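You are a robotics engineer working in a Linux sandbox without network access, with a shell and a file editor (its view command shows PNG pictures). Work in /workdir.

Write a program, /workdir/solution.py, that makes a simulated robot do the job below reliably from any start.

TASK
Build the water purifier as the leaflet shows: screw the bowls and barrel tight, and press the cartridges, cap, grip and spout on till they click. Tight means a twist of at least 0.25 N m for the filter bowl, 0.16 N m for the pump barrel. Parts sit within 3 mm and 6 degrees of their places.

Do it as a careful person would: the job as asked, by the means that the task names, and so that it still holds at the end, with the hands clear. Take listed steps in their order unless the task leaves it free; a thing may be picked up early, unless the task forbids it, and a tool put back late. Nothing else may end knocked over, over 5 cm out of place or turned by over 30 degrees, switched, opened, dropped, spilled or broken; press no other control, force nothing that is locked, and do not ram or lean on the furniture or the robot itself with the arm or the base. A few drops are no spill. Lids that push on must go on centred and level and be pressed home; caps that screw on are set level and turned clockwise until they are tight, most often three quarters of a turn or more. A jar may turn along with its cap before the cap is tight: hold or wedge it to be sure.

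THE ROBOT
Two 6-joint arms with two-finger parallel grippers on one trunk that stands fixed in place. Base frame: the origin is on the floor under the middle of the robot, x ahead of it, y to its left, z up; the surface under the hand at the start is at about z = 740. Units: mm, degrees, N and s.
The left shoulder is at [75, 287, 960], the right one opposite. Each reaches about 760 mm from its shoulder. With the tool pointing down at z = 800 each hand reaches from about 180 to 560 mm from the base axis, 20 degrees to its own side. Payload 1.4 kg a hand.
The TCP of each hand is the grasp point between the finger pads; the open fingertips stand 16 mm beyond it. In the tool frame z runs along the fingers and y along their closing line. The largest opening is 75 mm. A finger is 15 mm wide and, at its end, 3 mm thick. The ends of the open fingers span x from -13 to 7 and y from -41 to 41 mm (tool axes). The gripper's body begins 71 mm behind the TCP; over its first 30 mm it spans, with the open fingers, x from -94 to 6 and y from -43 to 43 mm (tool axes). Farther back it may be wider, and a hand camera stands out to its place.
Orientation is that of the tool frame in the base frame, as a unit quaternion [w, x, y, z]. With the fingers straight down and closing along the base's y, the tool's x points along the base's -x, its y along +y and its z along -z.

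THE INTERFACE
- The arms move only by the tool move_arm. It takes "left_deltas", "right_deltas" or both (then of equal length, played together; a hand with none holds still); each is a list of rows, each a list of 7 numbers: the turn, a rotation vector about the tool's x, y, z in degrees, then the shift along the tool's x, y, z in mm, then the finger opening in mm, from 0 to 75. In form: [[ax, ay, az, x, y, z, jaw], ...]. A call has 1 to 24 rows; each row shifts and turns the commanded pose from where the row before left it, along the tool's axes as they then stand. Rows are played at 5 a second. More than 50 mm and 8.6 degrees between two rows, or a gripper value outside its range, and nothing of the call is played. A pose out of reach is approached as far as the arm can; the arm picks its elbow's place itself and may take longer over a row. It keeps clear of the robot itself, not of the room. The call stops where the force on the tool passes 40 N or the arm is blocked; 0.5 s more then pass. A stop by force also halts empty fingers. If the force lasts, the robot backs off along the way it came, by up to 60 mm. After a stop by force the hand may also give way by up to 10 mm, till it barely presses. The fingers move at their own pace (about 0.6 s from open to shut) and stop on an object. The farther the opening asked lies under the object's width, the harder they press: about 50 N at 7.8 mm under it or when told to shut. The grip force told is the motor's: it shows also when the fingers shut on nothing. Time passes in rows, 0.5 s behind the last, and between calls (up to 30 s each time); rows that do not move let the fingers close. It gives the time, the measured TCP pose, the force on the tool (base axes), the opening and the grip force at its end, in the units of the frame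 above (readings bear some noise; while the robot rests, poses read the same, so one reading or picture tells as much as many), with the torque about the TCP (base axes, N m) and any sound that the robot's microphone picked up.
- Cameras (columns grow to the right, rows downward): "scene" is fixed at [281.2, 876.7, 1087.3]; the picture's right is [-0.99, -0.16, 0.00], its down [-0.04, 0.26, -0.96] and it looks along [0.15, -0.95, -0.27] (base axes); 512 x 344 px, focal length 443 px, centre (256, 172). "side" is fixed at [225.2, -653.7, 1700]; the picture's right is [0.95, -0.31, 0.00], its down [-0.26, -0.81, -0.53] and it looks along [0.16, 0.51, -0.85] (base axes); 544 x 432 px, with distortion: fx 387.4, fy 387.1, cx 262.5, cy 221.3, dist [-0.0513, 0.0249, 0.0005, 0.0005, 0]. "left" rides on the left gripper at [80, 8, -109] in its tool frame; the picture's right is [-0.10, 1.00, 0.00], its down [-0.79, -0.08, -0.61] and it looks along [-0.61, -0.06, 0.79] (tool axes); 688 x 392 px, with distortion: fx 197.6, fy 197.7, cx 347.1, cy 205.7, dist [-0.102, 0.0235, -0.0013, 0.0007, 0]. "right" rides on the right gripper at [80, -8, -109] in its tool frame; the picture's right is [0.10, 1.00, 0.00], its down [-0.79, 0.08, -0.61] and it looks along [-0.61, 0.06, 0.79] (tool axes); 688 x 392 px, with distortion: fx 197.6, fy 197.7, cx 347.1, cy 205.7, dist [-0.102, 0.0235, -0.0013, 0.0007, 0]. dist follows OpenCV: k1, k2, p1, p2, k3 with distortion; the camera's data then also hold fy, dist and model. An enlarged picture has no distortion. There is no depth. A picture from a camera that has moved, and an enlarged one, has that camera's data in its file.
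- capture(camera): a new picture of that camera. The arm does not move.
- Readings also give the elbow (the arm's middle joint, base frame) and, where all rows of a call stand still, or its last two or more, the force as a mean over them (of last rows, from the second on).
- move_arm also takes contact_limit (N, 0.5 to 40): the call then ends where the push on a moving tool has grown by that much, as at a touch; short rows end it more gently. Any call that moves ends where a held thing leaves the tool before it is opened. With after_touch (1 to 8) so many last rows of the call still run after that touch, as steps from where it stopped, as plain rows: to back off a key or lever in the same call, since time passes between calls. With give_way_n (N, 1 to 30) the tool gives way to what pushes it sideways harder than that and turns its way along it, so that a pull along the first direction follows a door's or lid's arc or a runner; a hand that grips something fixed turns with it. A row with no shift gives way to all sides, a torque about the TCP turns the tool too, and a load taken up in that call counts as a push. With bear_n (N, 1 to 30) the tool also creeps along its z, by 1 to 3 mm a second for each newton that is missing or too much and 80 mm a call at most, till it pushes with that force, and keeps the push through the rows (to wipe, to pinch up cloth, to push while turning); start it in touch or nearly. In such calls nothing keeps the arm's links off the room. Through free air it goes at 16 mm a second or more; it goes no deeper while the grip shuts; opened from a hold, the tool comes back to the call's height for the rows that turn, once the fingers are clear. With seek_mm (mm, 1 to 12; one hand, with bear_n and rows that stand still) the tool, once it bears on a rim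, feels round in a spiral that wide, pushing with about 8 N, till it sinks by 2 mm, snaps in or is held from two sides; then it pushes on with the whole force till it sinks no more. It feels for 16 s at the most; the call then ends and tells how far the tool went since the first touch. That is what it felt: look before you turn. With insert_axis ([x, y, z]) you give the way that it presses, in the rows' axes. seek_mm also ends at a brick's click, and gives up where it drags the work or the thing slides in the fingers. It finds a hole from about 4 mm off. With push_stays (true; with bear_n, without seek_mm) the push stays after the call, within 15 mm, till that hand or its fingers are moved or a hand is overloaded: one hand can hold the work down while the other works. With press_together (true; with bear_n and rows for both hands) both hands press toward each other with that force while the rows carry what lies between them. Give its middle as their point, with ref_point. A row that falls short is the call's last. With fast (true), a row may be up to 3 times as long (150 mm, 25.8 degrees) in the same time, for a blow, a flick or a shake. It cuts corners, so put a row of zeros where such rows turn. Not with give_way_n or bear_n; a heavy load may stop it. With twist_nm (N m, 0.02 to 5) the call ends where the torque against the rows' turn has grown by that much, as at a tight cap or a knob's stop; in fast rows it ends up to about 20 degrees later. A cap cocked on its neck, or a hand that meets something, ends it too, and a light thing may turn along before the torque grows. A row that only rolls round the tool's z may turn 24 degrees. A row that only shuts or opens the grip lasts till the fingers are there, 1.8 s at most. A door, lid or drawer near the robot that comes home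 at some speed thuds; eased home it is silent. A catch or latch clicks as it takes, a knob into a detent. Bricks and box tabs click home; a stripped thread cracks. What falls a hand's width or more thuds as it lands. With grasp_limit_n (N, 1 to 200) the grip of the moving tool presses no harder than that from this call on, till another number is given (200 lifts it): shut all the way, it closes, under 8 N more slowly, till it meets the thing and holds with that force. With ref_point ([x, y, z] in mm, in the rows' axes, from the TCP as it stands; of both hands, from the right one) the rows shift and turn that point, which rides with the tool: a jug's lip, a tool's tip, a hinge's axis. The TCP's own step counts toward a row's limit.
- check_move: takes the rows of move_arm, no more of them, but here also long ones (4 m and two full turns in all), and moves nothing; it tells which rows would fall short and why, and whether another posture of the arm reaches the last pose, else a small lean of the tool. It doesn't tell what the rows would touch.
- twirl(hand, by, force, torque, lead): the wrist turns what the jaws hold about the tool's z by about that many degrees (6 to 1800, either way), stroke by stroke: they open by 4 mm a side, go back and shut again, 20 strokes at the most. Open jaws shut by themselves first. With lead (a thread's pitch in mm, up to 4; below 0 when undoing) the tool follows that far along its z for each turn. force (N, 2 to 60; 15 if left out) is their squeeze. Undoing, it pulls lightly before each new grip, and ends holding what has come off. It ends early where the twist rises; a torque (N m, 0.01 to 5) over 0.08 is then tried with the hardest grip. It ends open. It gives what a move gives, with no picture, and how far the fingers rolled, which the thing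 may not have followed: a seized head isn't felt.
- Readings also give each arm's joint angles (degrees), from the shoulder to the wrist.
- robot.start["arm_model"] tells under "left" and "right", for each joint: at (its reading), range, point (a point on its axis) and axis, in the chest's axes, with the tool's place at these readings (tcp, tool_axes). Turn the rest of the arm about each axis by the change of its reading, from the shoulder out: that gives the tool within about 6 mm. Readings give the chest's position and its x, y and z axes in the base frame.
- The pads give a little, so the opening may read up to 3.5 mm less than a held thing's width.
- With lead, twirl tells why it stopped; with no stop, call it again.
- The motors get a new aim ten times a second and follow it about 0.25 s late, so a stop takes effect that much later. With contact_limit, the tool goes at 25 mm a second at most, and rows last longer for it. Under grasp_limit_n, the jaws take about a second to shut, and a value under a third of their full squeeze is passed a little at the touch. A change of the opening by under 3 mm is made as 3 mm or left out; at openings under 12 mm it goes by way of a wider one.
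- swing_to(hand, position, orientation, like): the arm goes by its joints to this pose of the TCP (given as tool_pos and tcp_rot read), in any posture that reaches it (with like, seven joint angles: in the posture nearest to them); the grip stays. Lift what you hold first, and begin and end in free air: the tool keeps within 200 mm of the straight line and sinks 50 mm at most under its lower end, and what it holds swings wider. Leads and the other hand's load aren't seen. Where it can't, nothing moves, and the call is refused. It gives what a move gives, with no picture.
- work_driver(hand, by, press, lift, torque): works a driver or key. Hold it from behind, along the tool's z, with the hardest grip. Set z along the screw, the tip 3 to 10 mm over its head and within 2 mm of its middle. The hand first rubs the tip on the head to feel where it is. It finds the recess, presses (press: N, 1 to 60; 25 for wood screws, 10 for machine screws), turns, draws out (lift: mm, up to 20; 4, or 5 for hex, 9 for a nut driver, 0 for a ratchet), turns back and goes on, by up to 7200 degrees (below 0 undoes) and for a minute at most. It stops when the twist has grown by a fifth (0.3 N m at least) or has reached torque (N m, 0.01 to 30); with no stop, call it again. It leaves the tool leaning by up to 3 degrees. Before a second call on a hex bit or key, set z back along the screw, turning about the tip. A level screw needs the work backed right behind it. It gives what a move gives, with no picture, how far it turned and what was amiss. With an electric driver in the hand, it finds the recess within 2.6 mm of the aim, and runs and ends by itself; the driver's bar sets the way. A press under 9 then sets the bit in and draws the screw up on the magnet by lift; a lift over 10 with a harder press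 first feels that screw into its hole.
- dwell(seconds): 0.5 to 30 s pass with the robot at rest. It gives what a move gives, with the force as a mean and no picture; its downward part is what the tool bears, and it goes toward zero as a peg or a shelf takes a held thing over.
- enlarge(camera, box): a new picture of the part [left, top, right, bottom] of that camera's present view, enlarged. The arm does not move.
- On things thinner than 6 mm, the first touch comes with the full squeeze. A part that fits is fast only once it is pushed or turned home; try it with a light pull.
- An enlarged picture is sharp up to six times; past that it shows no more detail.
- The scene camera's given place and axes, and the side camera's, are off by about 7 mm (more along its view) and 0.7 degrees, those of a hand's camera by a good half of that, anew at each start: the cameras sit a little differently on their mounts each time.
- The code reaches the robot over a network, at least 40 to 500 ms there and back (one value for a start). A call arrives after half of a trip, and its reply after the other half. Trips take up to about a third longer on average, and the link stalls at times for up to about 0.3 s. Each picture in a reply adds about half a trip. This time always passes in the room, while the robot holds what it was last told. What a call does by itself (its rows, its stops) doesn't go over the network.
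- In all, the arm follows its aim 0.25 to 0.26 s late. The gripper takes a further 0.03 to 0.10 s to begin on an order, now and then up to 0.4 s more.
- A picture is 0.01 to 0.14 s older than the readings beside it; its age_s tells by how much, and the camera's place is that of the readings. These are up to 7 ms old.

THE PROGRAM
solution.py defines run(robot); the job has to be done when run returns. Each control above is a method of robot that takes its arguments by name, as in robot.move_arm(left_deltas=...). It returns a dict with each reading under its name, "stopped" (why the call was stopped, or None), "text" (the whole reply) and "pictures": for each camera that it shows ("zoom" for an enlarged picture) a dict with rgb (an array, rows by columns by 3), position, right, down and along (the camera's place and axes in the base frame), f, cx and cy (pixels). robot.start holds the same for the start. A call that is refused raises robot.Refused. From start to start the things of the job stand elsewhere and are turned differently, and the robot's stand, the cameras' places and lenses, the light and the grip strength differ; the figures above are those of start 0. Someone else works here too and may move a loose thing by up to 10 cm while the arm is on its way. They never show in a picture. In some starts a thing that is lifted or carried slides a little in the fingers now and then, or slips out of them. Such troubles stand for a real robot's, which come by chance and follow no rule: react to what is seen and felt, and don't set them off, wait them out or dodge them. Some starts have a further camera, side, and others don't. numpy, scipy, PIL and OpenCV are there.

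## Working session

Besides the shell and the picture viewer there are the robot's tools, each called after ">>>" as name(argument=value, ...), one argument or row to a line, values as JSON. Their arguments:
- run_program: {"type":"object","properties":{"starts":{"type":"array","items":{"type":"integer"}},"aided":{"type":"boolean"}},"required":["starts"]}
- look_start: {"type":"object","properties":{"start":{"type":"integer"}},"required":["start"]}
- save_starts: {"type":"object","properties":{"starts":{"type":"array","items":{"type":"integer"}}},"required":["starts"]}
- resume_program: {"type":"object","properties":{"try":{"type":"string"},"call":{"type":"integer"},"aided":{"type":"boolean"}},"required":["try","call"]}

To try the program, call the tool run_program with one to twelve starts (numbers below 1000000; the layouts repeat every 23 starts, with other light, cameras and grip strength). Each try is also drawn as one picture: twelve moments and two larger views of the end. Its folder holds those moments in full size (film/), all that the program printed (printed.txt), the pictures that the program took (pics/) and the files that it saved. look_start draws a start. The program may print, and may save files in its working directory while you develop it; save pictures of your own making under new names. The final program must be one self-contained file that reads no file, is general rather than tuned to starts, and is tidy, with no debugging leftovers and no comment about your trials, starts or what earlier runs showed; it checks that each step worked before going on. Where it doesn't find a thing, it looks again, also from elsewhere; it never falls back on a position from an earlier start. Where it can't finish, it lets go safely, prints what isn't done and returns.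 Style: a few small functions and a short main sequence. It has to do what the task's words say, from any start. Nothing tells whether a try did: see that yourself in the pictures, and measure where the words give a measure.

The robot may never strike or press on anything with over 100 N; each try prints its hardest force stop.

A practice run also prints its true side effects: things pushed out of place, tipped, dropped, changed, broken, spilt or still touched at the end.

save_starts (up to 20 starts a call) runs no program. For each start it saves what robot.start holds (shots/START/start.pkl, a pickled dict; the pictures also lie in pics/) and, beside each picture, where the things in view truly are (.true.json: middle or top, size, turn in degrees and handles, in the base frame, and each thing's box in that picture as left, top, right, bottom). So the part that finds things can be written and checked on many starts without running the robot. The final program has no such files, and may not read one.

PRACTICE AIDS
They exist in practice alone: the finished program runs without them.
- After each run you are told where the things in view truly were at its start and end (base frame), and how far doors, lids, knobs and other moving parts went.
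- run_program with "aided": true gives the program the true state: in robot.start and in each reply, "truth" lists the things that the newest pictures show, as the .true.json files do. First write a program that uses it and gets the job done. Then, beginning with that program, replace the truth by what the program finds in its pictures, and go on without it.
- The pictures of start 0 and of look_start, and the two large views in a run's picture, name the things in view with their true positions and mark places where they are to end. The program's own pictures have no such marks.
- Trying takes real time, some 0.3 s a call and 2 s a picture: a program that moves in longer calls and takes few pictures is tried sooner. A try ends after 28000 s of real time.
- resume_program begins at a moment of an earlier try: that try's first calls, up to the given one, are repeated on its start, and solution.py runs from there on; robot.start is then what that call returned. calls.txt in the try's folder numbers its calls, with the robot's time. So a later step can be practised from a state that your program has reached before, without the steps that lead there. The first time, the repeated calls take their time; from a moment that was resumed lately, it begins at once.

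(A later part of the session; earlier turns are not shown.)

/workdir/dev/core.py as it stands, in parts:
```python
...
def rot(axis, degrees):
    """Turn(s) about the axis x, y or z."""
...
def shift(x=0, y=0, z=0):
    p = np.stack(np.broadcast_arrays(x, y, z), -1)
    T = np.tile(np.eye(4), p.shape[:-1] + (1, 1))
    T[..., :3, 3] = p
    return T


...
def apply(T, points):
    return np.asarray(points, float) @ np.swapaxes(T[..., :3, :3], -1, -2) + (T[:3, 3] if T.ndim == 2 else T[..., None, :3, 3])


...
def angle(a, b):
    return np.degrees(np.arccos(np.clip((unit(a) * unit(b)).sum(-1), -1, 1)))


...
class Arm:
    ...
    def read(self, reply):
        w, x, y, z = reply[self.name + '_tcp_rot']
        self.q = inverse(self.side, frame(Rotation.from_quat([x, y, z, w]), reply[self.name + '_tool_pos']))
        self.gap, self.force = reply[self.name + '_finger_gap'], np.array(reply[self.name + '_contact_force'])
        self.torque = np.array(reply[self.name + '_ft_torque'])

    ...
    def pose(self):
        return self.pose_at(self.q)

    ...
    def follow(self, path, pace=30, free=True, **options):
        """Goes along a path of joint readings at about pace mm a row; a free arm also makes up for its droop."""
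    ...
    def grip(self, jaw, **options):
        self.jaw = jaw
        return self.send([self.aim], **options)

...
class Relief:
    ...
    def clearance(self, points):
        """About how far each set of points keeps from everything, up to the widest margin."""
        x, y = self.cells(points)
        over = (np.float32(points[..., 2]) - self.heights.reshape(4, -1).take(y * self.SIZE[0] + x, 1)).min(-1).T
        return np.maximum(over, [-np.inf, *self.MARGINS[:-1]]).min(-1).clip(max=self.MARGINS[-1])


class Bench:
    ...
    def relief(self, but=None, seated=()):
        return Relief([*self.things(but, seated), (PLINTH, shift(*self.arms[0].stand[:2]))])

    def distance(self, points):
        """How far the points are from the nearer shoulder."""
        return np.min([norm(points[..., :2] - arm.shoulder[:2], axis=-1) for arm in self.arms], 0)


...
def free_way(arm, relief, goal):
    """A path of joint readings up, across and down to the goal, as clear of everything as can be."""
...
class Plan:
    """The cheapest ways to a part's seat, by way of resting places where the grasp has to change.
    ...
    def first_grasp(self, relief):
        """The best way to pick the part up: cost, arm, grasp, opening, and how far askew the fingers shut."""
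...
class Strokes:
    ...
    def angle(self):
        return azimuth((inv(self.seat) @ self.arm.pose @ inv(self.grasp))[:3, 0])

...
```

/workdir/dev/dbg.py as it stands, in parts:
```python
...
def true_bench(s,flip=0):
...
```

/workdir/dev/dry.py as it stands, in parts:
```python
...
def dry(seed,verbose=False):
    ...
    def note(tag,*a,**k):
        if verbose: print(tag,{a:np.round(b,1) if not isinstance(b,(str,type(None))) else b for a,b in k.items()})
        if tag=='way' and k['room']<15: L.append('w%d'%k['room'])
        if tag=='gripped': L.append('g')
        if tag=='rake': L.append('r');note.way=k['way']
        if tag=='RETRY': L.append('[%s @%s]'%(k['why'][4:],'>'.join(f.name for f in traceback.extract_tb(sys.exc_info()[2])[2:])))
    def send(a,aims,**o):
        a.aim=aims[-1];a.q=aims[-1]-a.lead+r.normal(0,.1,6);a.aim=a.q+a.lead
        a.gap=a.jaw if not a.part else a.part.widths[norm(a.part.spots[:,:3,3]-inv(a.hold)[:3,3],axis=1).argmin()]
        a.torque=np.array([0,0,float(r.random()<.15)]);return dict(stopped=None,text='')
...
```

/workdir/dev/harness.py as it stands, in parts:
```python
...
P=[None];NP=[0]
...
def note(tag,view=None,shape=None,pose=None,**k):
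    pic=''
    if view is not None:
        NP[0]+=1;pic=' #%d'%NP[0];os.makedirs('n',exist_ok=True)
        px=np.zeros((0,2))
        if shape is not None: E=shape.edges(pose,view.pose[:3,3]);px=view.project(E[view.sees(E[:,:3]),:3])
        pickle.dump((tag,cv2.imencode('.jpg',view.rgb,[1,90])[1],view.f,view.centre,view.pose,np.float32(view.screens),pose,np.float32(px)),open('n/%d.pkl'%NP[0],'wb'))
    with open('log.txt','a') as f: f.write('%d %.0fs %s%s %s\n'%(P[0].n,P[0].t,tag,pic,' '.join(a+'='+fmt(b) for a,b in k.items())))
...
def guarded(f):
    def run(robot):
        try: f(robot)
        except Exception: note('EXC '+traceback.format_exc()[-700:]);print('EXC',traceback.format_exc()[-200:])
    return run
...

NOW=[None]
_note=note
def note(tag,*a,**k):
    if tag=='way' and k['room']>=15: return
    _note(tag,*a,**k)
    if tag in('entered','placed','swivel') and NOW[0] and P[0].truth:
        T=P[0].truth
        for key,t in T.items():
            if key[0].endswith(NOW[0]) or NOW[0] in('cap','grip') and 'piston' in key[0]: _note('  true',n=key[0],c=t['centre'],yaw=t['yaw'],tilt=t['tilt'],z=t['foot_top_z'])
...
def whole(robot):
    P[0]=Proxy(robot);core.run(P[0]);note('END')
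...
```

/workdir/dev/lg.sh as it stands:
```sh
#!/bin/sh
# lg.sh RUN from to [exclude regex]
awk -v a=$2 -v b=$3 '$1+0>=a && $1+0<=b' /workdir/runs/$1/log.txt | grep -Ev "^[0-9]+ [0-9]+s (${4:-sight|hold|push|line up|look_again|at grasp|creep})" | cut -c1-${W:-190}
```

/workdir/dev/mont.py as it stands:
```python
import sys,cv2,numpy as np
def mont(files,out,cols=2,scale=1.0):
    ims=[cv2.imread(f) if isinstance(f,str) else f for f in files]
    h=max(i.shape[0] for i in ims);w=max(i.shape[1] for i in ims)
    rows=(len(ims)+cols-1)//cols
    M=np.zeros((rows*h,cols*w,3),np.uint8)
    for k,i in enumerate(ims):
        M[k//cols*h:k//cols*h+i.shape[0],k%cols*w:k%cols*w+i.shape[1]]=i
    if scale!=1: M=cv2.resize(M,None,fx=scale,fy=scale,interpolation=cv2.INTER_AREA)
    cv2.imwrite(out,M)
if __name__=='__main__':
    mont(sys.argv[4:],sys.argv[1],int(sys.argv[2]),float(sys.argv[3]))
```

```bash
cd /workdir/dev; cat > t_fall.py <<'E'
"""t_fall.py idx...: can a part be planned for from each rest/tumble at random places"""
import sys
from dbg import *
import core
core.note=lambda*a,**k:None
for i in map(int,sys.argv[1:]):
  for seed in (13,2):
    B=true_bench(seed);r=np.random.default_rng(seed);p=B.parts[i];st=B.arms[0].stand
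    for o in B.parts[:i]: o.pose=o.seat
    plan=Plan(B,p);out=[]
    for rest in p.rests+p.tumbles:
        c=[]
        while len(c)<8:
            T=shift(r.uniform(-200,150),r.uniform(-250,300))@rot('z',r.uniform(0,360))@rest;pts=apply(T,p.shape.skin)
            if plan.relief.clearance(pts*[1,1,0]+[0,0,1.9])>=1.8: p.pose=T;g=plan.first_grasp(plan.relief);c.append('%.0f/%d'%(g.cost,g.hold) if g.cost<999 else 'X%d'%B.distance(p.middle))
        print(p.name[:6],seed,'tilt%3.0f'%angle(rest[:3,2],Z),' '.join(c),flush=True)
E
python3 t_fall.py 7 8 9 > /tmp/a.txt 2>&1 & python3 t_fall.py 3 5 6 10 >/tmp/b.txt 2>&1; wait; cat /tmp/a.txt /tmp/b.txt
```

```text
piston 13 tilt  0 8/0 8/0 8/0 8/0 8/0 8/0 8/0 8/0
piston 13 tilt  0 8/0 8/0 8/0 9/0 8/0 8/0 8/0 8/0
piston 13 tilt 94 17/2 16/3 17/2 23/2 17/2 34/3 16/3 24/3
piston 2 tilt  0 8/0 8/0 9/0 8/0 8/0 8/0 10/0 8/0
piston 2 tilt  0 8/0 8/0 10/0 8/0 9/0 8/0 8/0 11/0
piston 2 tilt 94 17/2 17/2 17/2 18/3 21/2 24/3 28/3 X698
cap 13 tilt  0 10/0 10/0 10/0 10/0 11/0 10/0 10/0 10/0
cap 13 tilt 90 X519 X651 X476 X571 X422 16/0 16/0 12/0
cap 13 tilt180 X543 X400 X570 X586 X551 X389 X458 X530
cap 2 tilt  0 10/0 10/0 11/0 11/0 10/0 10/0 11/0 10/0
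cap 2 tilt 90 X640 16/0 X661 25/0 12/0 X469 17/0 X620
cap 2 tilt180 X381 X342 X430 X623 X481 X411 X357 X597
grip 13 tilt  0 8/0 8/0 8/0 8/0 11/0 8/0 8/0 8/0
grip 13 tilt 90 X519 25/1 X476 X571 15/0 15/0 11/0 17/1
grip 13 tilt 62 X400 X570 12/1 X551 10/1 X458 X530 24/1
grip 13 tilt180 X436 X606 X380 X273 X426 X347 X614 X346
grip 2 tilt  0 8/0 8/0 9/0 9/0 8/0 8/0 9/0 8/0
grip 2 tilt 90 20/1 15/1 X661 17/1 12/0 24/1 15/1 X620
grip 2 tilt 62 13/1 9/0 12/1 X623 8/0 10/0 11/0 X597
grip 2 tilt180 X698 X395 X457 X640 X456 X626 X323 X368
carbon 13 tilt 90 20/0 21/1 21/2 17/1 14/0 20/1 14/0 14/0
carbon 13 tilt  0 7/0 7/0 7/0 7/0 7/0 8/0 7/0 7/0
carbon 13 tilt180 20/3 20/3 20/3 21/3 20/3 20/3 20/3 20/3
carbon 2 tilt 90 14/0 13/1 13/1 18/1 20/2 14/0 14/0 14/2
carbon 2 tilt  0 9/0 7/0 7/0 9/0 9/0 7/0 7/0 12/1
carbon 2 tilt180 20/2 20/3 20/2 20/3 20/2 24/3 20/2 20/2
bowl 13 tilt 90 16/0 19/3 16/0 14/2 11/0 11/0 14/0 11/0
bowl 13 tilt  0 7/0 6/0 7/0 6/0 6/0 6/0 6/0 6/0
bowl 13 tilt180 16/2 16/2 16/2 17/3 16/2 16/2 16/2 16/2
bowl 2 tilt 90 12/0 10/0 15/0 16/0 12/0 26/3 13/2 10/0
bowl 2 tilt  0 9/0 15/1 7/0 7/0 10/0 7/0 7/0 12/0
bowl 2 tilt180 16/2 16/2 16/2 20/3 16/2 16/2 19/3 16/2
barrel 13 tilt 90 21/1 21/0 21/0 16/1 14/0 22/3 14/0 14/0
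barrel 13 tilt  0 7/0 7/0 8/0 7/0 7/0 9/0 7/0 7/0
barrel 13 tilt180 21/2 20/2 20/2 20/2 20/2 20/2 20/2 20/2
barrel 2 tilt 90 14/0 13/0 14/0 17/1 14/0 21/2 13/0 14/0
barrel 2 tilt  0 15/0 7/0 8/0 7/0 7/0 X620 7/0 9/0
barrel 2 tilt180 21/3 20/2 20/2 20/2 20/2 21/3 20/2 20/2
spout 13 tilt 90 28/1 33/4 21/1 X570 29/1 29/1 24/1 29/1
spout 13 tilt 90 21/1 25/1 21/1 30/1 28/1 23/1 21/1 38/1
spout 2 tilt 90 20/1 21/1 19/1 19/1 28/1 28/1 28/1 20/1
spout 2 tilt 90 31/1 30/1 X661 33/1 21/1 29/1 30/1 X620
```

```bash
cd /workdir/dev; (python3 dry.py 13 > /tmp/a.txt 2>&1 &  python3 dry.py 101; wait; cat /tmp/a.txt); cat >> harness.py <<'E'

def dropping(chances):
    """practice only: opens the fingers at a random moment of a carry"""
    def f(robot):
        rng=np.random.default_rng(int(os.getcwd().rsplit('start',1)[1]));todo={};_travel=core.travel
        def travel(bench,arm,goal):
            p=arm.part
            if p and todo.setdefault(p,rng.random()<chances.get(p.name.split()[-1],0)) and (norm((goal@arm.hold-p.seat)[:2,3])<20 or rng.random()<.4):
                todo[p]=False;arm.fix=np.eye(4);path=free_way(arm,bench.relief(),goal)
                L=np.r_[0,np.cumsum(norm(np.diff(path,axis=0),axis=1))];arm.follow(path[:1+np.searchsorted(L,rng.uniform(0,1)*L[-1])],30)
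                note('DROP',at=apply(arm.pose@arm.hold,p.shape.middle),tilt=angle((arm.pose@arm.hold)[:3,2],Z))
                arm.grip(min(arm.gap+8,75));P[0].dwell(seconds=2);P[0].truth={};P[0].capture(camera='scene')
                for key,t in P[0].truth.items():
                    if key[0].endswith(p.name): _note('FELL',n=key[0],c=np.array(t['centre'])+arm.stand,yaw=t['yaw'],tilt=t['tilt'])
                arm.grip(0)
            _travel(bench,arm,goal)
        core.travel=travel;whole(robot)
    return guarded(f)
E
python3 - <<'E'
s=open('harness.py').read()
s=s.replace("    if tag in('entered','placed','swivel') and NOW[0] and P[0].truth:","""    if tag=='RETRY':
        NR[NOW[0]]+=1
        if NR[NOW[0]]>6 or 'not to be found' in k['why'] and NR[NOW[0]]>3: raise RuntimeError('dev: given up')
    if 0:""").replace("NOW=[None]\n","NOW=[None];NR=collections.Counter()\n")
open('harness.py','w').write(s)
E
cat > ../solution.py <<'E'
import sys; sys.path.insert(0,'/workdir/dev')
from harness import *
run=dropping(dict(seal=.2,cartridge=.2,bowl=.2,barrel=.3,piston=.5,cap=.6,grip=.6,spout=.7))
E
python3 -c "import harness"
```

```text
101 OK 49s  car:g bow:g cap:g~ gri:g~ SEA:g SEA:g SED:g*2 CAR:g*2 BOW:g BOW:g BAR:g*2~ PIS:g CAP:g GRI:g~ SPO:g*3
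13 OK 63s  cap:g gri:g SEA:g[seal has hooked on its boss @fasten>work_seal_down]g SEA:g SED:g~*2g CAR:g~g BOW:g*2 BOW:g~g*2 BAR:g*2~g PIS:g CAP:g~ GRI:g SPO:g*2~[spout is held so that it can go nowhere @place>bring>next_stop]g*2
```

>>> run_program(
  starts=[46,47,49,51,52,53,55,56,58,59,60,71],
  aided=true,
)

```text
start 46: the program ran to its end; ended at 246 s after 115 calls; force stops 0; side effects: none; picture: runs/051_start46/film.png
truly, at the start (base frame, mm): bowl seal middle [450.0, -288.0, 752.0], turned -90.0 degrees; bowl seal middle [450.0, -372.0, 752.0], turned -90.0 degrees; pump piston middle [560.0, 210.0, 806.0], turned -90.0 degrees; sediment cartridge middle [383.0, -9.0, 756.0], turned -63.0 degrees; carbon cartridge middle [615.0, 27.0, 756.0], turned -49.0 degrees; filter bowl middle [381.0, -492.0, 767.0], turned 25.0 degrees; filter bowl middle [543.0, -371.0, 767.0], turned 85.0 degrees; pump barrel middle [302.0, 174.0, 756.0], turned -18.0 degrees; barrel cap middle [380.0, 353.0, 747.0], turned 163.0 degrees; pump grip middle [415.0, 178.0, 755.0], turned -10.0 degrees; purifier spout middle [672.0, -201.0, 747.0], turned -150.0 degrees
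truly, at the end (base frame, mm): bowl seal middle [450.0, -288.0, 752.0], turned -90.0 degrees; bowl seal middle [450.0, -372.0, 752.0], turned -90.0 degrees; pump piston middle [560.0, 210.0, 806.0], turned -90.0 degrees; sediment cartridge middle [383.0, -9.0, 756.0], turned -63.0 degrees; carbon cartridge middle [615.0, 27.0, 756.0], turned -49.0 degrees; filter bowl middle [381.0, -492.0, 767.0], turned 25.0 degrees; filter bowl middle [543.0, -371.0, 767.0], turned 85.0 degrees; pump barrel middle [302.0, 174.0, 756.0], turned -18.0 degrees; barrel cap middle [380.0, 353.0, 747.0], turned 163.0 degrees; pump grip middle [415.0, 178.0, 755.0], turned -10.0 degrees; purifier spout middle [672.0, -201.0, 747.0], turned -150.0 degrees
Stopped: the spout could not be fitted. Not fitted: seal, seal, sediment cartridge, carbon cartridge, bowl, bowl, barrel, piston, cap, grip, spout

start 47: the program ran to its end; ended at 2117 s after 1093 calls; force stops 0; side effects: none; picture: runs/051_start47/film.png
truly, at the start (base frame, mm): bowl seal middle [450.0, -188.0, 752.0], turned -90.0 degrees; bowl seal middle [450.0, -272.0, 752.0], turned -90.0 degrees; pump piston middle [560.0, 310.0, 806.0], turned -90.0 degrees; sediment cartridge middle [422.0, -71.0, 756.0], turned 31.0 degrees; carbon cartridge middle [568.0, -220.0, 756.0], turned -117.0 degrees; filter bowl middle [622.0, 120.0, 767.0], turned -17.0 degrees; filter bowl middle [630.0, 9.0, 767.0], turned 8.0 degrees; pump barrel middle [521.0, 251.0, 756.0], turned -17.0 degrees; barrel cap middle [369.0, 370.0, 747.0], turned -33.0 degrees; pump grip middle [512.0, 403.0, 755.0], turned 12.0 degrees; purifier spout middle [426.0, 53.0, 747.0], turned 78.0 degrees
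truly, at the end (base frame, mm): bowl seal middle [510.0, 94.0, 768.0], turned -60.0 degrees; bowl seal middle [509.0, 10.0, 768.0], turned -60.0 degrees; pump piston middle [510.0, 174.0, 842.0], turned -132.0 degrees; sediment cartridge middle [511.0, 94.0, 824.0], turned -129.0 degrees; carbon cartridge middle [511.0, 9.0, 824.0], turned 26.0 degrees; filter bowl middle [510.0, 10.0, 824.0], turned 107.0 degrees; filter bowl middle [510.0, 95.0, 824.0], turned 108.0 degrees; pump barrel middle [510.0, 175.0, 816.0], turned -7.0 degrees; barrel cap middle [510.0, 175.0, 865.0], turned 36.0 degrees; pump grip middle [510.0, 174.0, 909.0], turned 125.0 degrees; purifier spout middle [517.0, -73.0, 813.0], turned -69.0 degrees; leaflet middle [860.0, 65.0, 873.0], turned -85.0 degrees
Trying again: the seal slipped out of the fingers.
Trying again: the sediment cartridge slipped out of the fingers.
Trying again: the grip slipped out of the fingers.
Trying again: the spout slipped out of the fingers.
Trying again: the spout cannot be reached.
Trying again: the spout cannot be reached.
Trying again: the spout cannot be reached.
Trying again: the spout cannot be reached.
Trying again: the spout cannot be reached.
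Trying again: the spout cannot be reached.
EXC n k['why'] and NR[NOW[0]]>3: raise RuntimeError('dev: given up')
                                                                       ^^^^^^^^^^^^^^^^^^^^^^^^^^^^^^^^^^^
RuntimeError: dev: given up

start 49: the program ran to its end; ended at 2136 s after 1227 calls; force stops 0; side effects: none; picture: runs/051_start49/film.png
truly, at the start (base frame, mm): bowl seal middle [450.0, -88.0, 752.0], turned -90.0 degrees; bowl seal middle [450.0, -172.0, 752.0], turned -90.0 degrees; pump piston middle [560.0, 410.0, 806.0], turned -90.0 degrees; sediment cartridge middle [645.0, 24.0, 756.0], turned 123.0 degrees; carbon cartridge middle [623.0, -245.0, 756.0], turned -66.0 degrees; filter bowl middle [416.0, 96.0, 767.0], turned -133.0 degrees; filter bowl middle [445.0, -320.0, 767.0], turned 30.0 degrees; pump barrel middle [659.0, 259.0, 756.0], turned -171.0 degrees; barrel cap middle [481.0, 410.0, 747.0], turned -114.0 degrees; pump grip middle [648.0, 429.0, 755.0], turned 29.0 degrees; purifier spout middle [369.0, 370.0, 747.0], turned 109.0 degrees
truly, at the end (base frame, mm): bowl seal middle [510.0, 195.0, 768.0], turned -18.0 degrees; bowl seal middle [509.0, 110.0, 768.0], turned -44.0 degrees; pump piston middle [510.0, 275.0, 842.0], turned -133.0 degrees; sediment cartridge middle [510.0, 194.0, 824.0], turned -23.0 degrees; carbon cartridge middle [510.0, 111.0, 824.0], turned -109.0 degrees; filter bowl middle [510.0, 195.0, 824.0], turned 140.0 degrees; filter bowl middle [510.0, 110.0, 824.0], turned -63.0 degrees; pump barrel middle [510.0, 275.0, 816.0], turned 178.0 degrees; barrel cap middle [477.0, 669.0, 747.0], turned -168.0 degrees; pump grip middle [648.0, 429.0, 755.0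], turned 29.0 degrees; purifier spout middle [369.0, 370.0, 747.0], turned 109.0 degrees
Trying again: the seal slipped out of the fingers.
Trying again: the seal slipped out of the fingers.
Trying again: the seal has hooked on its boss.
Trying again: the seal slipped out of the fingers.
Trying again: the bowl slipped out of the fingers.
Trying again: the cap slipped out of the fingers.
Trying again: the cap is out of reach.
Trying again: the cap is out of reach.
Trying again: the cap is out of reach.
EXC  line 989, in survey
    travel(bench, arm, arm.pose_at(postures[choice % len(postures)]))
                                            ~~~~~~~^~~~~~~~~~~~~~~
ZeroDivisionError: integer modulo by zero

start 51: the program ran to its end; ended at 3057 s after 1644 calls; force stops 3, the hardest at 48 N; side effects: wp gland on the floor; wp bowl0 is still touched; picture: runs/051_start51/film.png
truly, at the start (base frame, mm): bowl seal middle [450.0, -338.0, 752.0], turned -90.0 degrees; bowl seal middle [450.0, -422.0, 752.0], turned -90.0 degrees; pump piston middle [560.0, 160.0, 806.0], turned -90.0 degrees; sediment cartridge middle [617.0, -194.0, 756.0], turned 6.0 degrees; carbon cartridge middle [322.0, -473.0, 756.0], turned -34.0 degrees; filter bowl middle [651.0, -330.0, 767.0], turned -155.0 degrees; filter bowl middle [520.0, -407.0, 767.0], turned -119.0 degrees; pump barrel middle [627.0, -66.0, 756.0], turned 81.0 degrees; barrel cap middle [424.0, -63.0, 747.0], turned 99.0 degrees; pump grip middle [455.0, 377.0, 755.0], turned 132.0 degrees; purifier spout middle [673.0, 195.0, 747.0], turned 173.0 degrees
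truly, at the end (base frame, mm): 
Trying again: the cap slipped out of the fingers.
Trying again: the right arm was stopped: stopped in row 6 (right hand): the force on the tool passed its limit at 48 N (the readings are from after the stop); the commanded pose is now the measured one.
Trying again: the right arm was stopped: stopped in row 11 (right hand): the force on the tool passed its limit at 40 N (the readings are from after the stop); the commanded pose is now the measured one.
Trying again: the cap could not be got hold of.
Trying again: a move was refused: row 1 steps farther than a row can; nothing moved.
Trying again: a move was refused: row 1 steps farther than a row can; nothing moved.
Trying again: a move was refused: row 1 steps farther than a row can; nothing moved.
EXC n k['why'] and NR[NOW[0]]>3: raise RuntimeError('dev: given up')
                                                                       ^^^^^^^^^^^^^^^^^^^^^^^^^^^^^^^^^^^
RuntimeError: dev: given up

start 52: the program ran to its end; ended at 553 s after 233 calls; force stops 0; side effects: none; picture: runs/051_start52/film.png
truly, at the start (base frame, mm): bowl seal middle [450.0, -188.0, 752.0], turned -90.0 degrees; bowl seal middle [450.0, -272.0, 752.0], turned -90.0 degrees; pump piston middle [560.0, 310.0, 806.0], turned -90.0 degrees; sediment cartridge middle [311.0, -117.0, 756.0], turned 173.0 degrees; carbon cartridge middle [709.0, -66.0, 756.0], turned -12.0 degrees; filter bowl middle [649.0, 160.0, 767.0], turned -1.0 degrees; filter bowl middle [550.0, -305.0, 767.0], turned 2.0 degrees; pump barrel middle [680.0, 58.0, 756.0], turned -27.0 degrees; barrel cap middle [363.0, 279.0, 747.0], turned 75.0 degrees; pump grip middle [446.0, 123.0, 755.0],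 turned -127.0 degrees; purifier spout middle [582.0, -28.0, 747.0], turned -17.0 degrees
truly, at the end (base frame, mm): bowl seal middle [450.0, -188.0, 752.0], turned -90.0 degrees; bowl seal middle [450.0, -272.0, 752.0], turned -90.0 degrees; pump piston middle [560.0, 310.0, 806.0], turned -90.0 degrees; sediment cartridge middle [294.0, -206.0, 757.0], turned 110.0 degrees; carbon cartridge middle [278.0, 289.0, 757.0], turned 175.0 degrees; filter bowl middle [649.0, 160.0, 767.0], turned -1.0 degrees; filter bowl middle [550.0, -305.0, 767.0], turned 2.0 degrees; pump barrel middle [461.0, 300.0, 790.0], turned 119.0 degrees; barrel cap middle [363.0, 279.0, 747.0], turned 75.0 degrees; pump grip middle [227.0, 25.0, 755.0], turned -73.0 degrees; purifier spout middle [582.0, -28.0, 747.0], turned -17.0 degrees
Trying again: the grip slipped out of the fingers.
Stopped: the grip could not be fitted. Not fitted: seal, seal, sediment cartridge, carbon cartridge, bowl, bowl, barrel, piston, cap, grip, spout

start 53: the program ran to its end; ended at 1583 s after 951 calls; force stops 0; side effects: none; picture: runs/051_start53/film.png
truly, at the start (base frame, mm): bowl seal middle [450.0, -288.0, 752.0], turned -90.0 degrees; bowl seal middle [450.0, -372.0, 752.0], turned -90.0 degrees; pump piston middle [560.0, 210.0, 806.0], turned -90.0 degrees; sediment cartridge middle [398.0, -79.0, 756.0], turned -111.0 degrees; carbon cartridge middle [282.0, -100.0, 756.0], turned 150.0 degrees; filter bowl middle [608.0, -10.0, 767.0], turned -49.0 degrees; filter bowl middle [658.0, -157.0, 767.0], turned 80.0 degrees; pump barrel middle [672.0, 307.0, 756.0], turned -90.0 degrees; barrel cap middle [373.0, 239.0, 747.0], turned 6.0 degrees; pump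 grip middle [497.0, 429.0, 755.0], turned -146.0 degrees; purifier spout middle [379.0, 79.0, 747.0], turned 42.0 degrees
truly, at the end (base frame, mm): bowl seal middle [509.0, -6.0, 768.0], turned -71.0 degrees; bowl seal middle [509.0, -90.0, 768.0], turned -47.0 degrees; pump piston middle [560.0, 210.0, 806.0], turned -90.0 degrees; sediment cartridge middle [517.0, -44.0, 782.0], turned 103.0 degrees; carbon cartridge middle [282.0, -100.0, 756.0], turned 150.0 degrees; filter bowl middle [689.0, -70.0, 767.0], turned -109.0 degrees; filter bowl middle [658.0, -157.0, 767.0], turned 80.0 degrees; pump barrel middle [456.0, 259.0, 790.0], turned -37.0 degrees; barrel cap middle [373.0, 239.0, 747.0], turned 6.0 degrees; pump grip middle [497.0, 429.0, 755.0], turned -146.0 degrees; purifier spout middle [379.0, 79.0, 747.0], turned 42.0 degrees
Trying again: the sediment cartridge slipped out of the fingers.
Trying again: not to be found: sediment cartridge.
Trying again: not to be found: sediment cartridge.
Trying again: the sediment cartridge is out of reach.
Trying again: the sediment cartridge is out of reach.
Trying again: the sediment cartridge is out of reach.
Trying again: the sediment cartridge is out of reach.
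EXC n k['why'] and NR[NOW[0]]>3: raise RuntimeError('dev: given up')
                                                                       ^^^^^^^^^^^^^^^^^^^^^^^^^^^^^^^^^^^
RuntimeError: dev: given up

start 55: the program ran to its end; ended at 3278 s after 1557 calls; force stops 0; side effects: none; picture: runs/051_start55/film.png
truly, at the start (base frame, mm): bowl seal middle [450.0, -288.0, 752.0], turned -90.0 degrees; bowl seal middle [450.0, -372.0, 752.0], turned -90.0 degrees; pump piston middle [560.0, 210.0, 806.0], turned -90.0 degrees; sediment cartridge middle [484.0, -487.0, 756.0], turned -31.0 degrees; carbon cartridge middle [637.0, -284.0, 756.0], turned -6.0 degrees; filter bowl middle [612.0, -196.0, 767.0], turned 21.0 degrees; filter bowl middle [633.0, -411.0, 767.0], turned 118.0 degrees; pump barrel middle [296.0, -8.0, 756.0], turned 96.0 degrees; barrel cap middle [291.0, 379.0, 747.0], turned 15.0 degrees; pump grip middle [409.0, 282.0, 755.0], turned 70.0 degrees; purifier spout middle [431.0, 31.0, 747.0], turned 133.0 degrees
truly, at the end (base frame, mm): bowl seal middle [510.0, -6.0, 768.0], turned -49.0 degrees; bowl seal middle [510.0, -91.0, 768.0], turned -56.0 degrees; pump piston middle [510.0, 75.0, 843.0], turned -104.0 degrees; sediment cartridge middle [509.0, -5.0, 824.0], turned 164.0 degrees; carbon cartridge middle [511.0, -90.0, 824.0], turned -164.0 degrees; filter bowl middle [510.0, -5.0, 824.0], turned -19.0 degrees; filter bowl middle [510.0, -90.0, 824.0], turned -167.0 degrees; pump barrel middle [510.0, 75.0, 816.0], turned -122.0 degrees; barrel cap middle [510.0, 75.0, 865.0], turned 15.0 degrees; pump grip middle [248.0, -97.0, 755.0], turned -20.0 degrees; purifier spout middle [355.0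, -130.0, 747.0], turned 41.0 degrees
Trying again: the cap slipped out of the fingers.
Trying again: the grip slipped out of the fingers.
Trying again: the grip could not be got hold of.
Trying again: the grip could not be got hold of.
Trying again: the grip could not be got hold of.
Trying again: the grip could not be got hold of.
Trying again: the grip could not be got hold of.
Trying again: the grip could not be got hold of.
EXC n k['why'] and NR[NOW[0]]>3: raise RuntimeError('dev: given up')
                                                                       ^^^^^^^^^^^^^^^^^^^^^^^^^^^^^^^^^^^
RuntimeError: dev: given up

start 56: the program ran to its end; ended at 2782 s after 1523 calls; force stops 1, the hardest at 40 N; side effects: wp gland on the floor; picture: runs/051_start56/film.png
truly, at the start (base frame, mm): bowl seal middle [450.0, -388.0, 752.0], turned -90.0 degrees; bowl seal middle [450.0, -472.0, 752.0], turned -90.0 degrees; pump piston middle [560.0, 110.0, 806.0], turned -90.0 degrees; sediment cartridge middle [443.0, -284.0, 757.0], turned -151.0 degrees; carbon cartridge middle [695.0, -203.0, 756.0], turned -69.0 degrees; filter bowl middle [697.0, -58.0, 767.0], turned 90.0 degrees; filter bowl middle [287.0, -362.0, 767.0], turned 11.0 degrees; pump barrel middle [598.0, -16.0, 756.0], turned 12.0 degrees; barrel cap middle [396.0, 55.0, 747.0], turned 13.0 degrees; pump grip middle [526.0, 284.0, 755.0], turned 149.0 degrees; purifier spout middle [258.0, 62.0, 747.0], turned -139.0 degrees
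truly, at the end (base frame, mm): bowl seal middle [509.0, -190.0, 768.0], turned -70.0 degrees; bowl seal middle [509.0, -105.0, 768.0], turned -85.0 degrees; pump piston middle [510.0, -25.0, 842.0], turned -40.0 degrees; sediment cartridge middle [509.0, -106.0, 824.0], turned -114.0 degrees; carbon cartridge middle [510.0, -191.0, 824.0], turned 112.0 degrees; filter bowl middle [510.0, -105.0, 824.0], turned -169.0 degrees; filter bowl middle [510.0, -190.0, 824.0], turned -143.0 degrees; pump barrel middle [510.0, -25.0, 816.0], turned -164.0 degrees; barrel cap middle [481.0, 367.0, 7.0], turned 148.0 degrees; pump grip middle [526.0, 284.0, 755.0], turned 149.0 degrees; purifier spout middle [258.0, 62.0, 747.0], turned -139.0 degrees
Trying again: the carbon cartridge slipped out of the fingers.
Trying again: the bowl slipped out of the fingers.
Trying again: the barrel slipped out of the fingers.
Trying again: the piston slipped out of the fingers.
Trying again: the piston is not on its place.
Trying again: the piston does not go on.
Trying again: the cap slipped out of the fingers.
Trying again: not to be found: cap.
Trying again: not to be found: cap.
Trying again: not to be found: cap.
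EXC n k['why'] and NR[NOW[0]]>3: raise RuntimeError('dev: given up')
                                                                       ^^^^^^^^^^^^^^^^^^^^^^^^^^^^^^^^^^^
RuntimeError: dev: given up

start 58: the program ran to its end; ended at 295 s after 160 calls; force stops 0; side effects: none; picture: runs/051_start58/film.png
truly, at the start (base frame, mm): bowl seal middle [450.0, -388.0, 752.0], turned -90.0 degrees; bowl seal middle [450.0, -472.0, 752.0], turned -90.0 degrees; pump piston middle [560.0, 110.0, 806.0], turned -90.0 degrees; sediment cartridge middle [639.0, -414.0, 756.0], turned -101.0 degrees; carbon cartridge middle [767.0, -356.0, 756.0], turned -136.0 degrees; filter bowl middle [310.0, -350.0, 767.0], turned 7.0 degrees; filter bowl middle [454.0, -306.0, 767.0], turned 132.0 degrees; pump barrel middle [306.0, -186.0, 756.0], turned -68.0 degrees; barrel cap middle [406.0, -5.0, 747.0], turned -25.0 degrees; pump grip middle [438.0, 69.0, 755.0], turned 134.0 degrees; purifier spout middle [671.0, -184.0, 747.0], turned 146.0 degrees
truly, at the end (base frame, mm): bowl seal middle [450.0, -388.0, 752.0], turned -90.0 degrees; bowl seal middle [450.0, -472.0, 752.0], turned -90.0 degrees; pump piston middle [560.0, 110.0, 806.0], turned -90.0 degrees; sediment cartridge middle [639.0, -414.0, 756.0], turned -101.0 degrees; carbon cartridge middle [842.0, -355.0, 757.0], turned 174.0 degrees; filter bowl middle [310.0, -350.0, 767.0], turned 7.0 degrees; filter bowl middle [454.0, -306.0, 767.0], turned 132.0 degrees; pump barrel middle [306.0, -186.0, 756.0], turned -68.0 degrees; barrel cap middle [406.0, -5.0, 747.0], turned -25.0 degrees; pump grip middle [438.0, 69.0, 755.0], turned 134.0 degrees; purifier spout middle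 [671.0, -184.0, 747.0], turned 146.0 degrees
Trying again: the carbon cartridge slipped out of the fingers.
Trying again: the carbon cartridge is out of reach.
EXC  line 989, in survey
    travel(bench, arm, arm.pose_at(postures[choice % len(postures)]))
                                            ~~~~~~~^~~~~~~~~~~~~~~
ZeroDivisionError: integer modulo by zero

start 59: the program ran to its end; ended at 966 s after 626 calls; force stops 0; side effects: wp knob is still touched; picture: runs/051_start59/film.png
truly, at the start (base frame, mm): bowl seal middle [450.0, -388.0, 752.0], turned -90.0 degrees; bowl seal middle [450.0, -472.0, 752.0], turned -90.0 degrees; pump piston middle [560.0, 110.0, 806.0], turned -90.0 degrees; sediment cartridge middle [578.0, -396.0, 757.0], turned -105.0 degrees; carbon cartridge middle [548.0, -328.0, 757.0], turned -70.0 degrees; filter bowl middle [670.0, -273.0, 767.0], turned 77.0 degrees; filter bowl middle [560.0, -533.0, 767.0], turned 122.0 degrees; pump barrel middle [299.0, 71.0, 756.0], turned -7.0 degrees; barrel cap middle [446.0, -164.0, 747.0], turned -90.0 degrees; pump grip middle [706.0, -35.0, 755.0], turned 146.0 degrees; purifier spout middle [344.0, -91.0, 747.0], turned -58.0 degrees
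truly, at the end (base frame, mm): bowl seal middle [450.0, -388.0, 752.0], turned -90.0 degrees; bowl seal middle [450.0, -472.0, 752.0], turned -90.0 degrees; pump piston middle [560.0, 110.0, 806.0], turned -90.0 degrees; sediment cartridge middle [578.0, -396.0, 757.0], turned -105.0 degrees; carbon cartridge middle [548.0, -328.0, 757.0], turned -70.0 degrees; filter bowl middle [403.0, -305.0, 767.0], turned 175.0 degrees; filter bowl middle [560.0, -533.0, 767.0], turned 122.0 degrees; pump barrel middle [299.0, 71.0, 756.0], turned -7.0 degrees; barrel cap middle [446.0, -164.0, 747.0], turned -90.0 degrees; pump grip middle [303.0, -445.0, 1042.0], turned 69.0 degrees; purifier spout middle [344.0, -91.0, 747.0], turned -58.0 degrees
Trying again: the right arm cannot reach there.
Trying again: not to be found: grip.
Trying again: not to be found: grip.
Trying again: not to be found: grip.
EXC n k['why'] and NR[NOW[0]]>3: raise RuntimeError('dev: given up')
                                                                       ^^^^^^^^^^^^^^^^^^^^^^^^^^^^^^^^^^^
RuntimeError: dev: given up

start 60: the program ran to its end; ended at 3437 s after 1536 calls; force stops 0; side effects: none; picture: runs/051_start60/film.png
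truly, at the start (base frame, mm): bowl seal middle [450.0, -288.0, 752.0], turned -90.0 degrees; bowl seal middle [450.0, -372.0, 752.0], turned -90.0 degrees; pump piston middle [560.0, 210.0, 806.0], turned -90.0 degrees; sediment cartridge middle [630.0, -290.0, 756.0], turned -148.0 degrees; carbon cartridge middle [601.0, -443.0, 756.0], turned 51.0 degrees; filter bowl middle [668.0, -95.0, 767.0], turned -143.0 degrees; filter bowl middle [331.0, -361.0, 767.0], turned -12.0 degrees; pump barrel middle [513.0, 178.0, 756.0], turned 45.0 degrees; barrel cap middle [397.0, 163.0, 747.0], turned 29.0 degrees; pump grip middle [419.0, 258.0, 755.0], turned 29.0 degrees; purifier spout middle [697.0, 31.0, 747.0], turned -88.0 degrees
truly, at the end (base frame, mm): bowl seal middle [509.0, -5.0, 768.0], turned -51.0 degrees; bowl seal middle [509.0, -90.0, 768.0], turned -44.0 degrees; pump piston middle [510.0, 75.0, 843.0], turned -104.0 degrees; sediment cartridge middle [511.0, -6.0, 824.0], turned -176.0 degrees; carbon cartridge middle [510.0, -91.0, 824.0], turned 145.0 degrees; filter bowl middle [510.0, -5.0, 824.0], turned -74.0 degrees; filter bowl middle [510.0, -90.0, 824.0], turned -82.0 degrees; pump barrel middle [510.0, 75.0, 816.0], turned -34.0 degrees; barrel cap middle [510.0, 75.0, 865.0], turned 87.0 degrees; pump grip middle [240.0, 21.0, 755.0], turned 12.0 degrees; purifier spout middle [453.0, 420.0, 747.0], turned -6.0 degrees
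Trying again: the spout is held so that it can go nowhere.
Trying again: the spout slipped out of the fingers.
Trying again: the cap slipped out of the fingers.
Trying again: the grip slipped out of the fingers.
Trying again: the grip could not be got hold of.
Trying again: the grip could not be got hold of.
Trying again: the grip could not be got hold of.
Trying again: the grip could not be got hold of.
Trying again: the grip could not be got hold of.
Trying again: the grip could not be got hold of.
EXC n k['why'] and NR[NOW[0]]>3: raise RuntimeError('dev: given up')
                                                                       ^^^^^^^^^^^^^^^^^^^^^^^^^^^^^^^^^^^
RuntimeError: dev: given up

start 71: the program ran to its end; ended at 2607 s after 1191 calls; force stops 0; side effects: none; picture: runs/051_start71/film.png
truly, at the start (base frame, mm): bowl seal middle [500.0, -288.0, 752.0], turned -90.0 degrees; bowl seal middle [500.0, -372.0, 752.0], turned -90.0 degrees; pump piston middle [610.0, 210.0, 806.0], turned -90.0 degrees; sediment cartridge middle [611.0, -280.0, 756.0], turned -104.0 degrees; carbon cartridge middle [423.0, -98.0, 756.0], turned -29.0 degrees; filter bowl middle [640.0, -72.0, 767.0], turned -82.0 degrees; filter bowl middle [425.0, -472.0, 767.0], turned -46.0 degrees; pump barrel middle [451.0, 238.0, 756.0], turned 45.0 degrees; barrel cap middle [389.0, 0.0, 747.0], turned -22.0 degrees; pump grip middle [722.0, 67.0, 755.0], turned 97.0 degrees; purifier spout middle [592.0, 306.0, 747.0], turned -20.0 degrees
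truly, at the end (base frame, mm): bowl seal middle [560.0, -5.0, 768.0], turned -71.0 degrees; bowl seal middle [559.0, -90.0, 768.0], turned -59.0 degrees; pump piston middle [624.0, 263.0, 761.0], turned 126.0 degrees; sediment cartridge middle [560.0, -5.0, 824.0], turned -68.0 degrees; carbon cartridge middle [560.0, -91.0, 824.0], turned -148.0 degrees; filter bowl middle [560.0, -5.0, 824.0], turned -166.0 degrees; filter bowl middle [560.0, -90.0, 824.0], turned -122.0 degrees; pump barrel middle [560.0, 75.0, 816.0], turned -176.0 degrees; barrel cap middle [384.0, 0.0, 747.0], turned -25.0 degrees; pump grip middle [477.0, 356.0, 755.0], turned 89.0 degrees; purifier spout middle [592.0, 306.0, 747.0], turned -20.0 degrees
Trying again: the sediment cartridge slipped out of the fingers.
Trying again: the piston slipped out of the fingers.
Trying again: not to be found: piston.
Trying again: not to be found: piston.
Trying again: not to be found: piston.
EXC n k['why'] and NR[NOW[0]]>3: raise RuntimeError('dev: given up')
                                                                       ^^^^^^^^^^^^^^^^^^^^^^^^^^^^^^^^^^^
RuntimeError: dev: given up
```

```bash
cd /workdir; for s in 46 47 49 51 52 53 55 56 58 59 60 71; do grep -E "DROP|FELL" runs/051_start$s/log.txt | awk -v s=$s '/DROP/{printf "\n%s #%s %s %s %s %s ->",s,$1,$4,$5,$6,$7} /FELL/{$1=$2=$3="";printf "%s;",$0}' | sed 's/n=[a-z]* //g; s/  */ /g; s/\.[0-9]*//g'; done
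```

```text
47 #253 at=[-89 -131 144] tilt=0 -> cartridge c=[-76 -95 16] yaw=165 tilt=90;
47 #943 at=[21 175 175] tilt=2 -> grip c=[272 250 17] yaw=-28 tilt=61;
47 #1038 at=[-183 -139 55] tilt=104 -> spout c=[-135 -124 8] yaw=30 tilt=91;
49 #660 at=[-47 -137 177] tilt=2 -> bowl c=[7 24 83] yaw=140 tilt=0; bowl c=[-116 -179 26] yaw=146 tilt=90;
49 #1090 at=[2 105 256] tilt=10 -> cap c=[-25 498 6] yaw=-168 tilt=180;
51 #840 at=[-1 108 192] tilt=0 ->
52 #135 at=[-70 -66 69] tilt=1 -> grip c=[-166 -14 15] yaw=-73 tilt=180;
53 #288 at=[-16 -45 114] tilt=3 -> cartridge c=[18 -16 43] yaw=103 tilt=91;
55 #990 at=[-58 315 126] tilt=11 -> cap c=[-61 328 7] yaw=52 tilt=0;
55 #1191 at=[-32 238 127] tilt=6 -> grip c=[-93 322 15] yaw=-17 tilt=180;
56 #416 at=[-143 257 103] tilt=2 -> bowl c=[-156 254 54] yaw=-124 tilt=0; bowl c=[-231 -230 27] yaw=11 tilt=90;
56 #932 at=[45 224 151] tilt=0 -> piston c=[59 220 88] yaw=-93 tilt=0;
56 #1168 at=[-15 133 198] tilt=0 -> cap c=[-37 498 -732] yaw=148 tilt=180;
60 #117 at=[-86 447 45] tilt=81 -> spout c=[-52 448 7] yaw=-6 tilt=91;
60 #911 at=[-63 159 125] tilt=4 -> cap c=[-57 159 7] yaw=58 tilt=0;
60 #1002 at=[-18 203 147] tilt=4 -> grip c=[-131 345 15] yaw=26 tilt=180;
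71 #315 at=[-87 103 118] tilt=1 -> cartridge c=[-71 -24 17] yaw=-24 tilt=90;
71 #917 at=[44 229 143] tilt=0 -> piston c=[78 282 23] yaw=-20 tilt=107;
```

```bash
cd /workdir; W=150 sh dev/lg.sh 051_start46 0 115 "xx" | head -12; echo; W=150 sh dev/lg.sh 051_start59 105 220 "sight|push|line up" | head -24; echo;  W=150 sh dev/lg.sh 051_start52 200 235 "sight|push|line up" | head -14; echo; W=150 sh dev/lg.sh 051_start58 0 160 "sight|push|line up" | head -24
```

```text
83 152s checkpoint ready 
83 152s rake cost=6.51 arm=right q=[13.3 79.5 37.8 29.5 1.4 -97.4] tip=[44.6 9.1 -1.5] tilt=35.00 way=50.00
85 191s look_again #1 score=0.62 mark=1 off=[82.6 -144.1 0.5 33.9 20.7 1.3]
85 191s grasp part=spout cost=34.12 arm=right hold=4 askew=0 gap=22.60 tilt=95.00
87 197s look_again #2 score=0.43 mark=1 off=[-83.0 143.8 -0.8 -32.7 -21.2 2.0]
87 197s grasp part=spout cost=37.80 arm=right hold=1 askew=22 gap=45.00 tilt=-40.00
89 203s look_again #3 score=0.29 mark=1 off=[-0.1 0.1 -1.0 0.3 1.3 -0.0]
92 206s look_again #4 score=0.29 mark=1 off=[80.2 -145.6 1.1 31.7 15.6 -1.0]
92 206s grasp part=spout cost=32.48 arm=right hold=4 askew=0 gap=22.60 tilt=95.00
94 212s look_again #5 score=0.46 mark=1 off=[-81.2 144.9 -1.4 -32.4 -17.2 0.8]
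94 212s grasp part=spout cost=32.76 arm=right hold=4 askew=0 gap=22.60 tilt=-110.00
96 215s look_again #6 score=0.49 mark=1 off=[-0.1 -0.0 0.3 0.8 -0.8 -0.1]

107 244s look_again #5 score=0.51 mark=1 off=[-0.1 0.1 0.1 9.1 1.1 2.9]
110 248s look_again #6 score=0.32 mark=1 off=[-0.2 0.1 0.2 2.6 1.1 1.9]
110 248s RETRY why=the right arm cannot reach there
110 248s rake cost=9.11 arm=right q=[24.1 84.9 41.8 -9.3 -7.4 -68.6] tip=[24.0 17.2 2.2] tilt=65.00 way=50.00
112 256s look_again #7 score=0.04 mark=1 off=[-0.0 0.0 -0.0 9.0 9.6 -0.6]

201 462s raked by=[-7.5 -51.6 -0.3]
201 462s rake cost=4.67 arm=left q=[-58.8 29.7 122.1 2.5 10.0 20.9] tip=[5.3 -29.0 2.5] tilt=30.00 way=50.00
203 472s look_again #18 score=0.61 mark=1 off=[0.0 -0.0 0.0 2.0 -1.6 0.1]
211 490s raked by=[-9.9 52.6 0.1]
211 490s rake cost=4.67 arm=right q=[62.1 28.0 124.4 -2.3 -10.2 -16.9] tip=[3.6 29.4 2.5] tilt=30.00 way=50.00
213 499s look_again #19 score=0.61 mark=1 off=[-0.1 -0.0 0.0 2.9 0.2 1.1]
220 517s raked by=[-5.2 -50.4 -1.3]
220 517s rake cost=5.05 arm=left q=[-60.1 28.8 123.7 1.9 10.0 20.9] tip=[4.7 -29.2 2.5] tilt=30.00 way=50.00
222 525s look_again #20 score=0.62 mark=1 off=[0.1 -0.1 0.0 2.0 -1.5 0.4]
230 543s raked by=[-9.2 52.4 -0.5]
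233 553s END 

115 215s checkpoint ready 
115 215s grasp part=carbon cartridge cost=22.44 arm=right hold=1 askew=-35 gap=64.00 tilt=-35.00
117 229s look_again #1 score=0.48 mark=1.40 off=[-0.1 0.1 -0.0 3.3 -1.0 1.5]
120 232s look_again #2 score=0.27 mark=0.42 off=[0.0 -0.0 -0.6 -3.0 0.3 0.2]
121 234s at grasp off=[-0.3 -0.4 -0.5 -3.5 -0.0 -0.2] stopped=None
122 235s RETRY why=the carbon cartridge slipped out of the fingers
160 295s rake cost=inf arm=left q=[-31.6 nan nan nan 13.8 -69.5] tip=[27.0 -50.3 -2.5] tilt=30.00 way=0.00
160 295s RETRY why=the carbon cartridge is out of reach
160 295s EXC            ~~~~~~~~^^^^^^
  File "/workdir/dev/core.py", line 1671, in run
    persist(step, bench, part)
    ~~~~~~~^^^^^^^^^^^^^^^^^^^
  File "/workdir/dev/harness.py", line 84, in persist
    _persist(step,B,p)
    ~~~~~~~~^^^^^^^^^^
  File "/workdir/dev/core.py", line 1655, in persist
    find_again(bench, part)
    ~~~~~~~~~~^^^^^^^^^^^^^
  File "/workdir/dev/core.py", line 1636, in find_again
    survey(bench, part.last_seen)
    ~~~~~~^^^^^^^^^^^^^^^^^^^^^^^
  File "/workdir/dev/core.py", line 989, in survey
    travel(bench, arm, arm.pose_at(postures[choice % len(postures)]))
                                            ~~~~~~~^~~~~~~~~~~~~~~
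```

```bash
cd /workdir; cat runs/043_start*/printed.txt | grep slipped | sort | uniq -c; for s in 47 49 56; do echo "== $s"; grep -Ev "^[0-9]+ [0-9]+s (sight|push|look_again)" runs/051_start$s/log.txt | grep -B4 -E "RETRY.*(seal|carbon|barrel)" | cut -c1-125; done
```

```text
== 47
113 247s set down off=[0.2 -0.2 -0.0 -0.9 2.1 0.4]
115 251s === seal 
115 251s grasp part=seal cost=11.78 arm=left hold=3 askew=0 gap=19.40 tilt=35.00
121 275s at grasp off=[0.3 -0.5 -0.5 -4.6 -2.7 -4.6] stopped=None
122 276s RETRY why=the seal slipped out of the fingers
== 49
115 220s grasp part=seal cost=11.44 arm=left hold=2 askew=0 gap=19.40 tilt=35.00
122 252s at grasp off=[0.0 0.0 -0.1 -2.4 -2.0 -3.3] stopped=None
123 254s gripped gap=3.80 width=5.40
124 255s ! stopped=stopped in row 3 (left hand): the held thing left the tool; the commanded pose is now the measured one sou
124 255s RETRY why=the seal slipped out of the fingers
132 267s grasp part=seal cost=12.91 arm=left hold=3 askew=0 gap=19.40 tilt=25.00
139 284s at grasp off=[-0.2 0.9 -0.1 5.4 0.9 1.3] stopped=None
140 290s gripped gap=17.80 width=5.40
141 292s RETRY why=the seal slipped out of the fingers
--
260 467s seal #51 met=0.93 at=[-0.2 0.0 8.0] tilt=13.00 az=58.02
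263 474s line up off=[0.6 -0.9 -0.2 -0.4 0.4 7.2]
265 476s line up off=[0.1 0.2 0.2 2.1 0.0 -1.4]
273 485s seal #55 met=0.57 at=[0.1 0.1 20.6] tilt=10.75 az=7.62
273 485s RETRY why=the seal has hooked on its boss
273 485s grasp part=seal cost=11.69 arm=left hold=2 askew=0 gap=19.40 tilt=25.00
281 504s at grasp off=[-0.1 -0.1 0.1 -1.2 -2.2 0.8] stopped=None
282 506s RETRY why=the seal slipped out of the fingers
== 56
92 176s grasp part=carbon cartridge cost=27.07 arm=right hold=3 askew=0 gap=39.50 tilt=115.00
98 198s at grasp off=[-0.6 -0.1 0.2 0.8 1.8 0.9] stopped=None
99 199s gripped gap=31.30 width=32.50
100 201s ! stopped=stopped in row 6 (right hand): the held thing left the tool; the commanded pose is now the measured one so
100 201s RETRY why=the carbon cartridge slipped out of the fingers
--
878 1652s creep angle=40.39 tz=0.15 f=[3.5 -4.5 1.3]
879 1653s creep angle=40.36 tz=0.32 f=[4.1 -5.0 2.1]
880 1654s creep angle=40.22 tz=0.46 f=[-0.4 -0.4 1.8]
888 1670s ! stopped=stopped in row 24 (left hand): the held thing left the tool; the commanded pose is now the measured one s
888 1670s RETRY why=the barrel slipped out of the fingerscat: 'runs/043_start*/printed.txt': No such file or directory
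```

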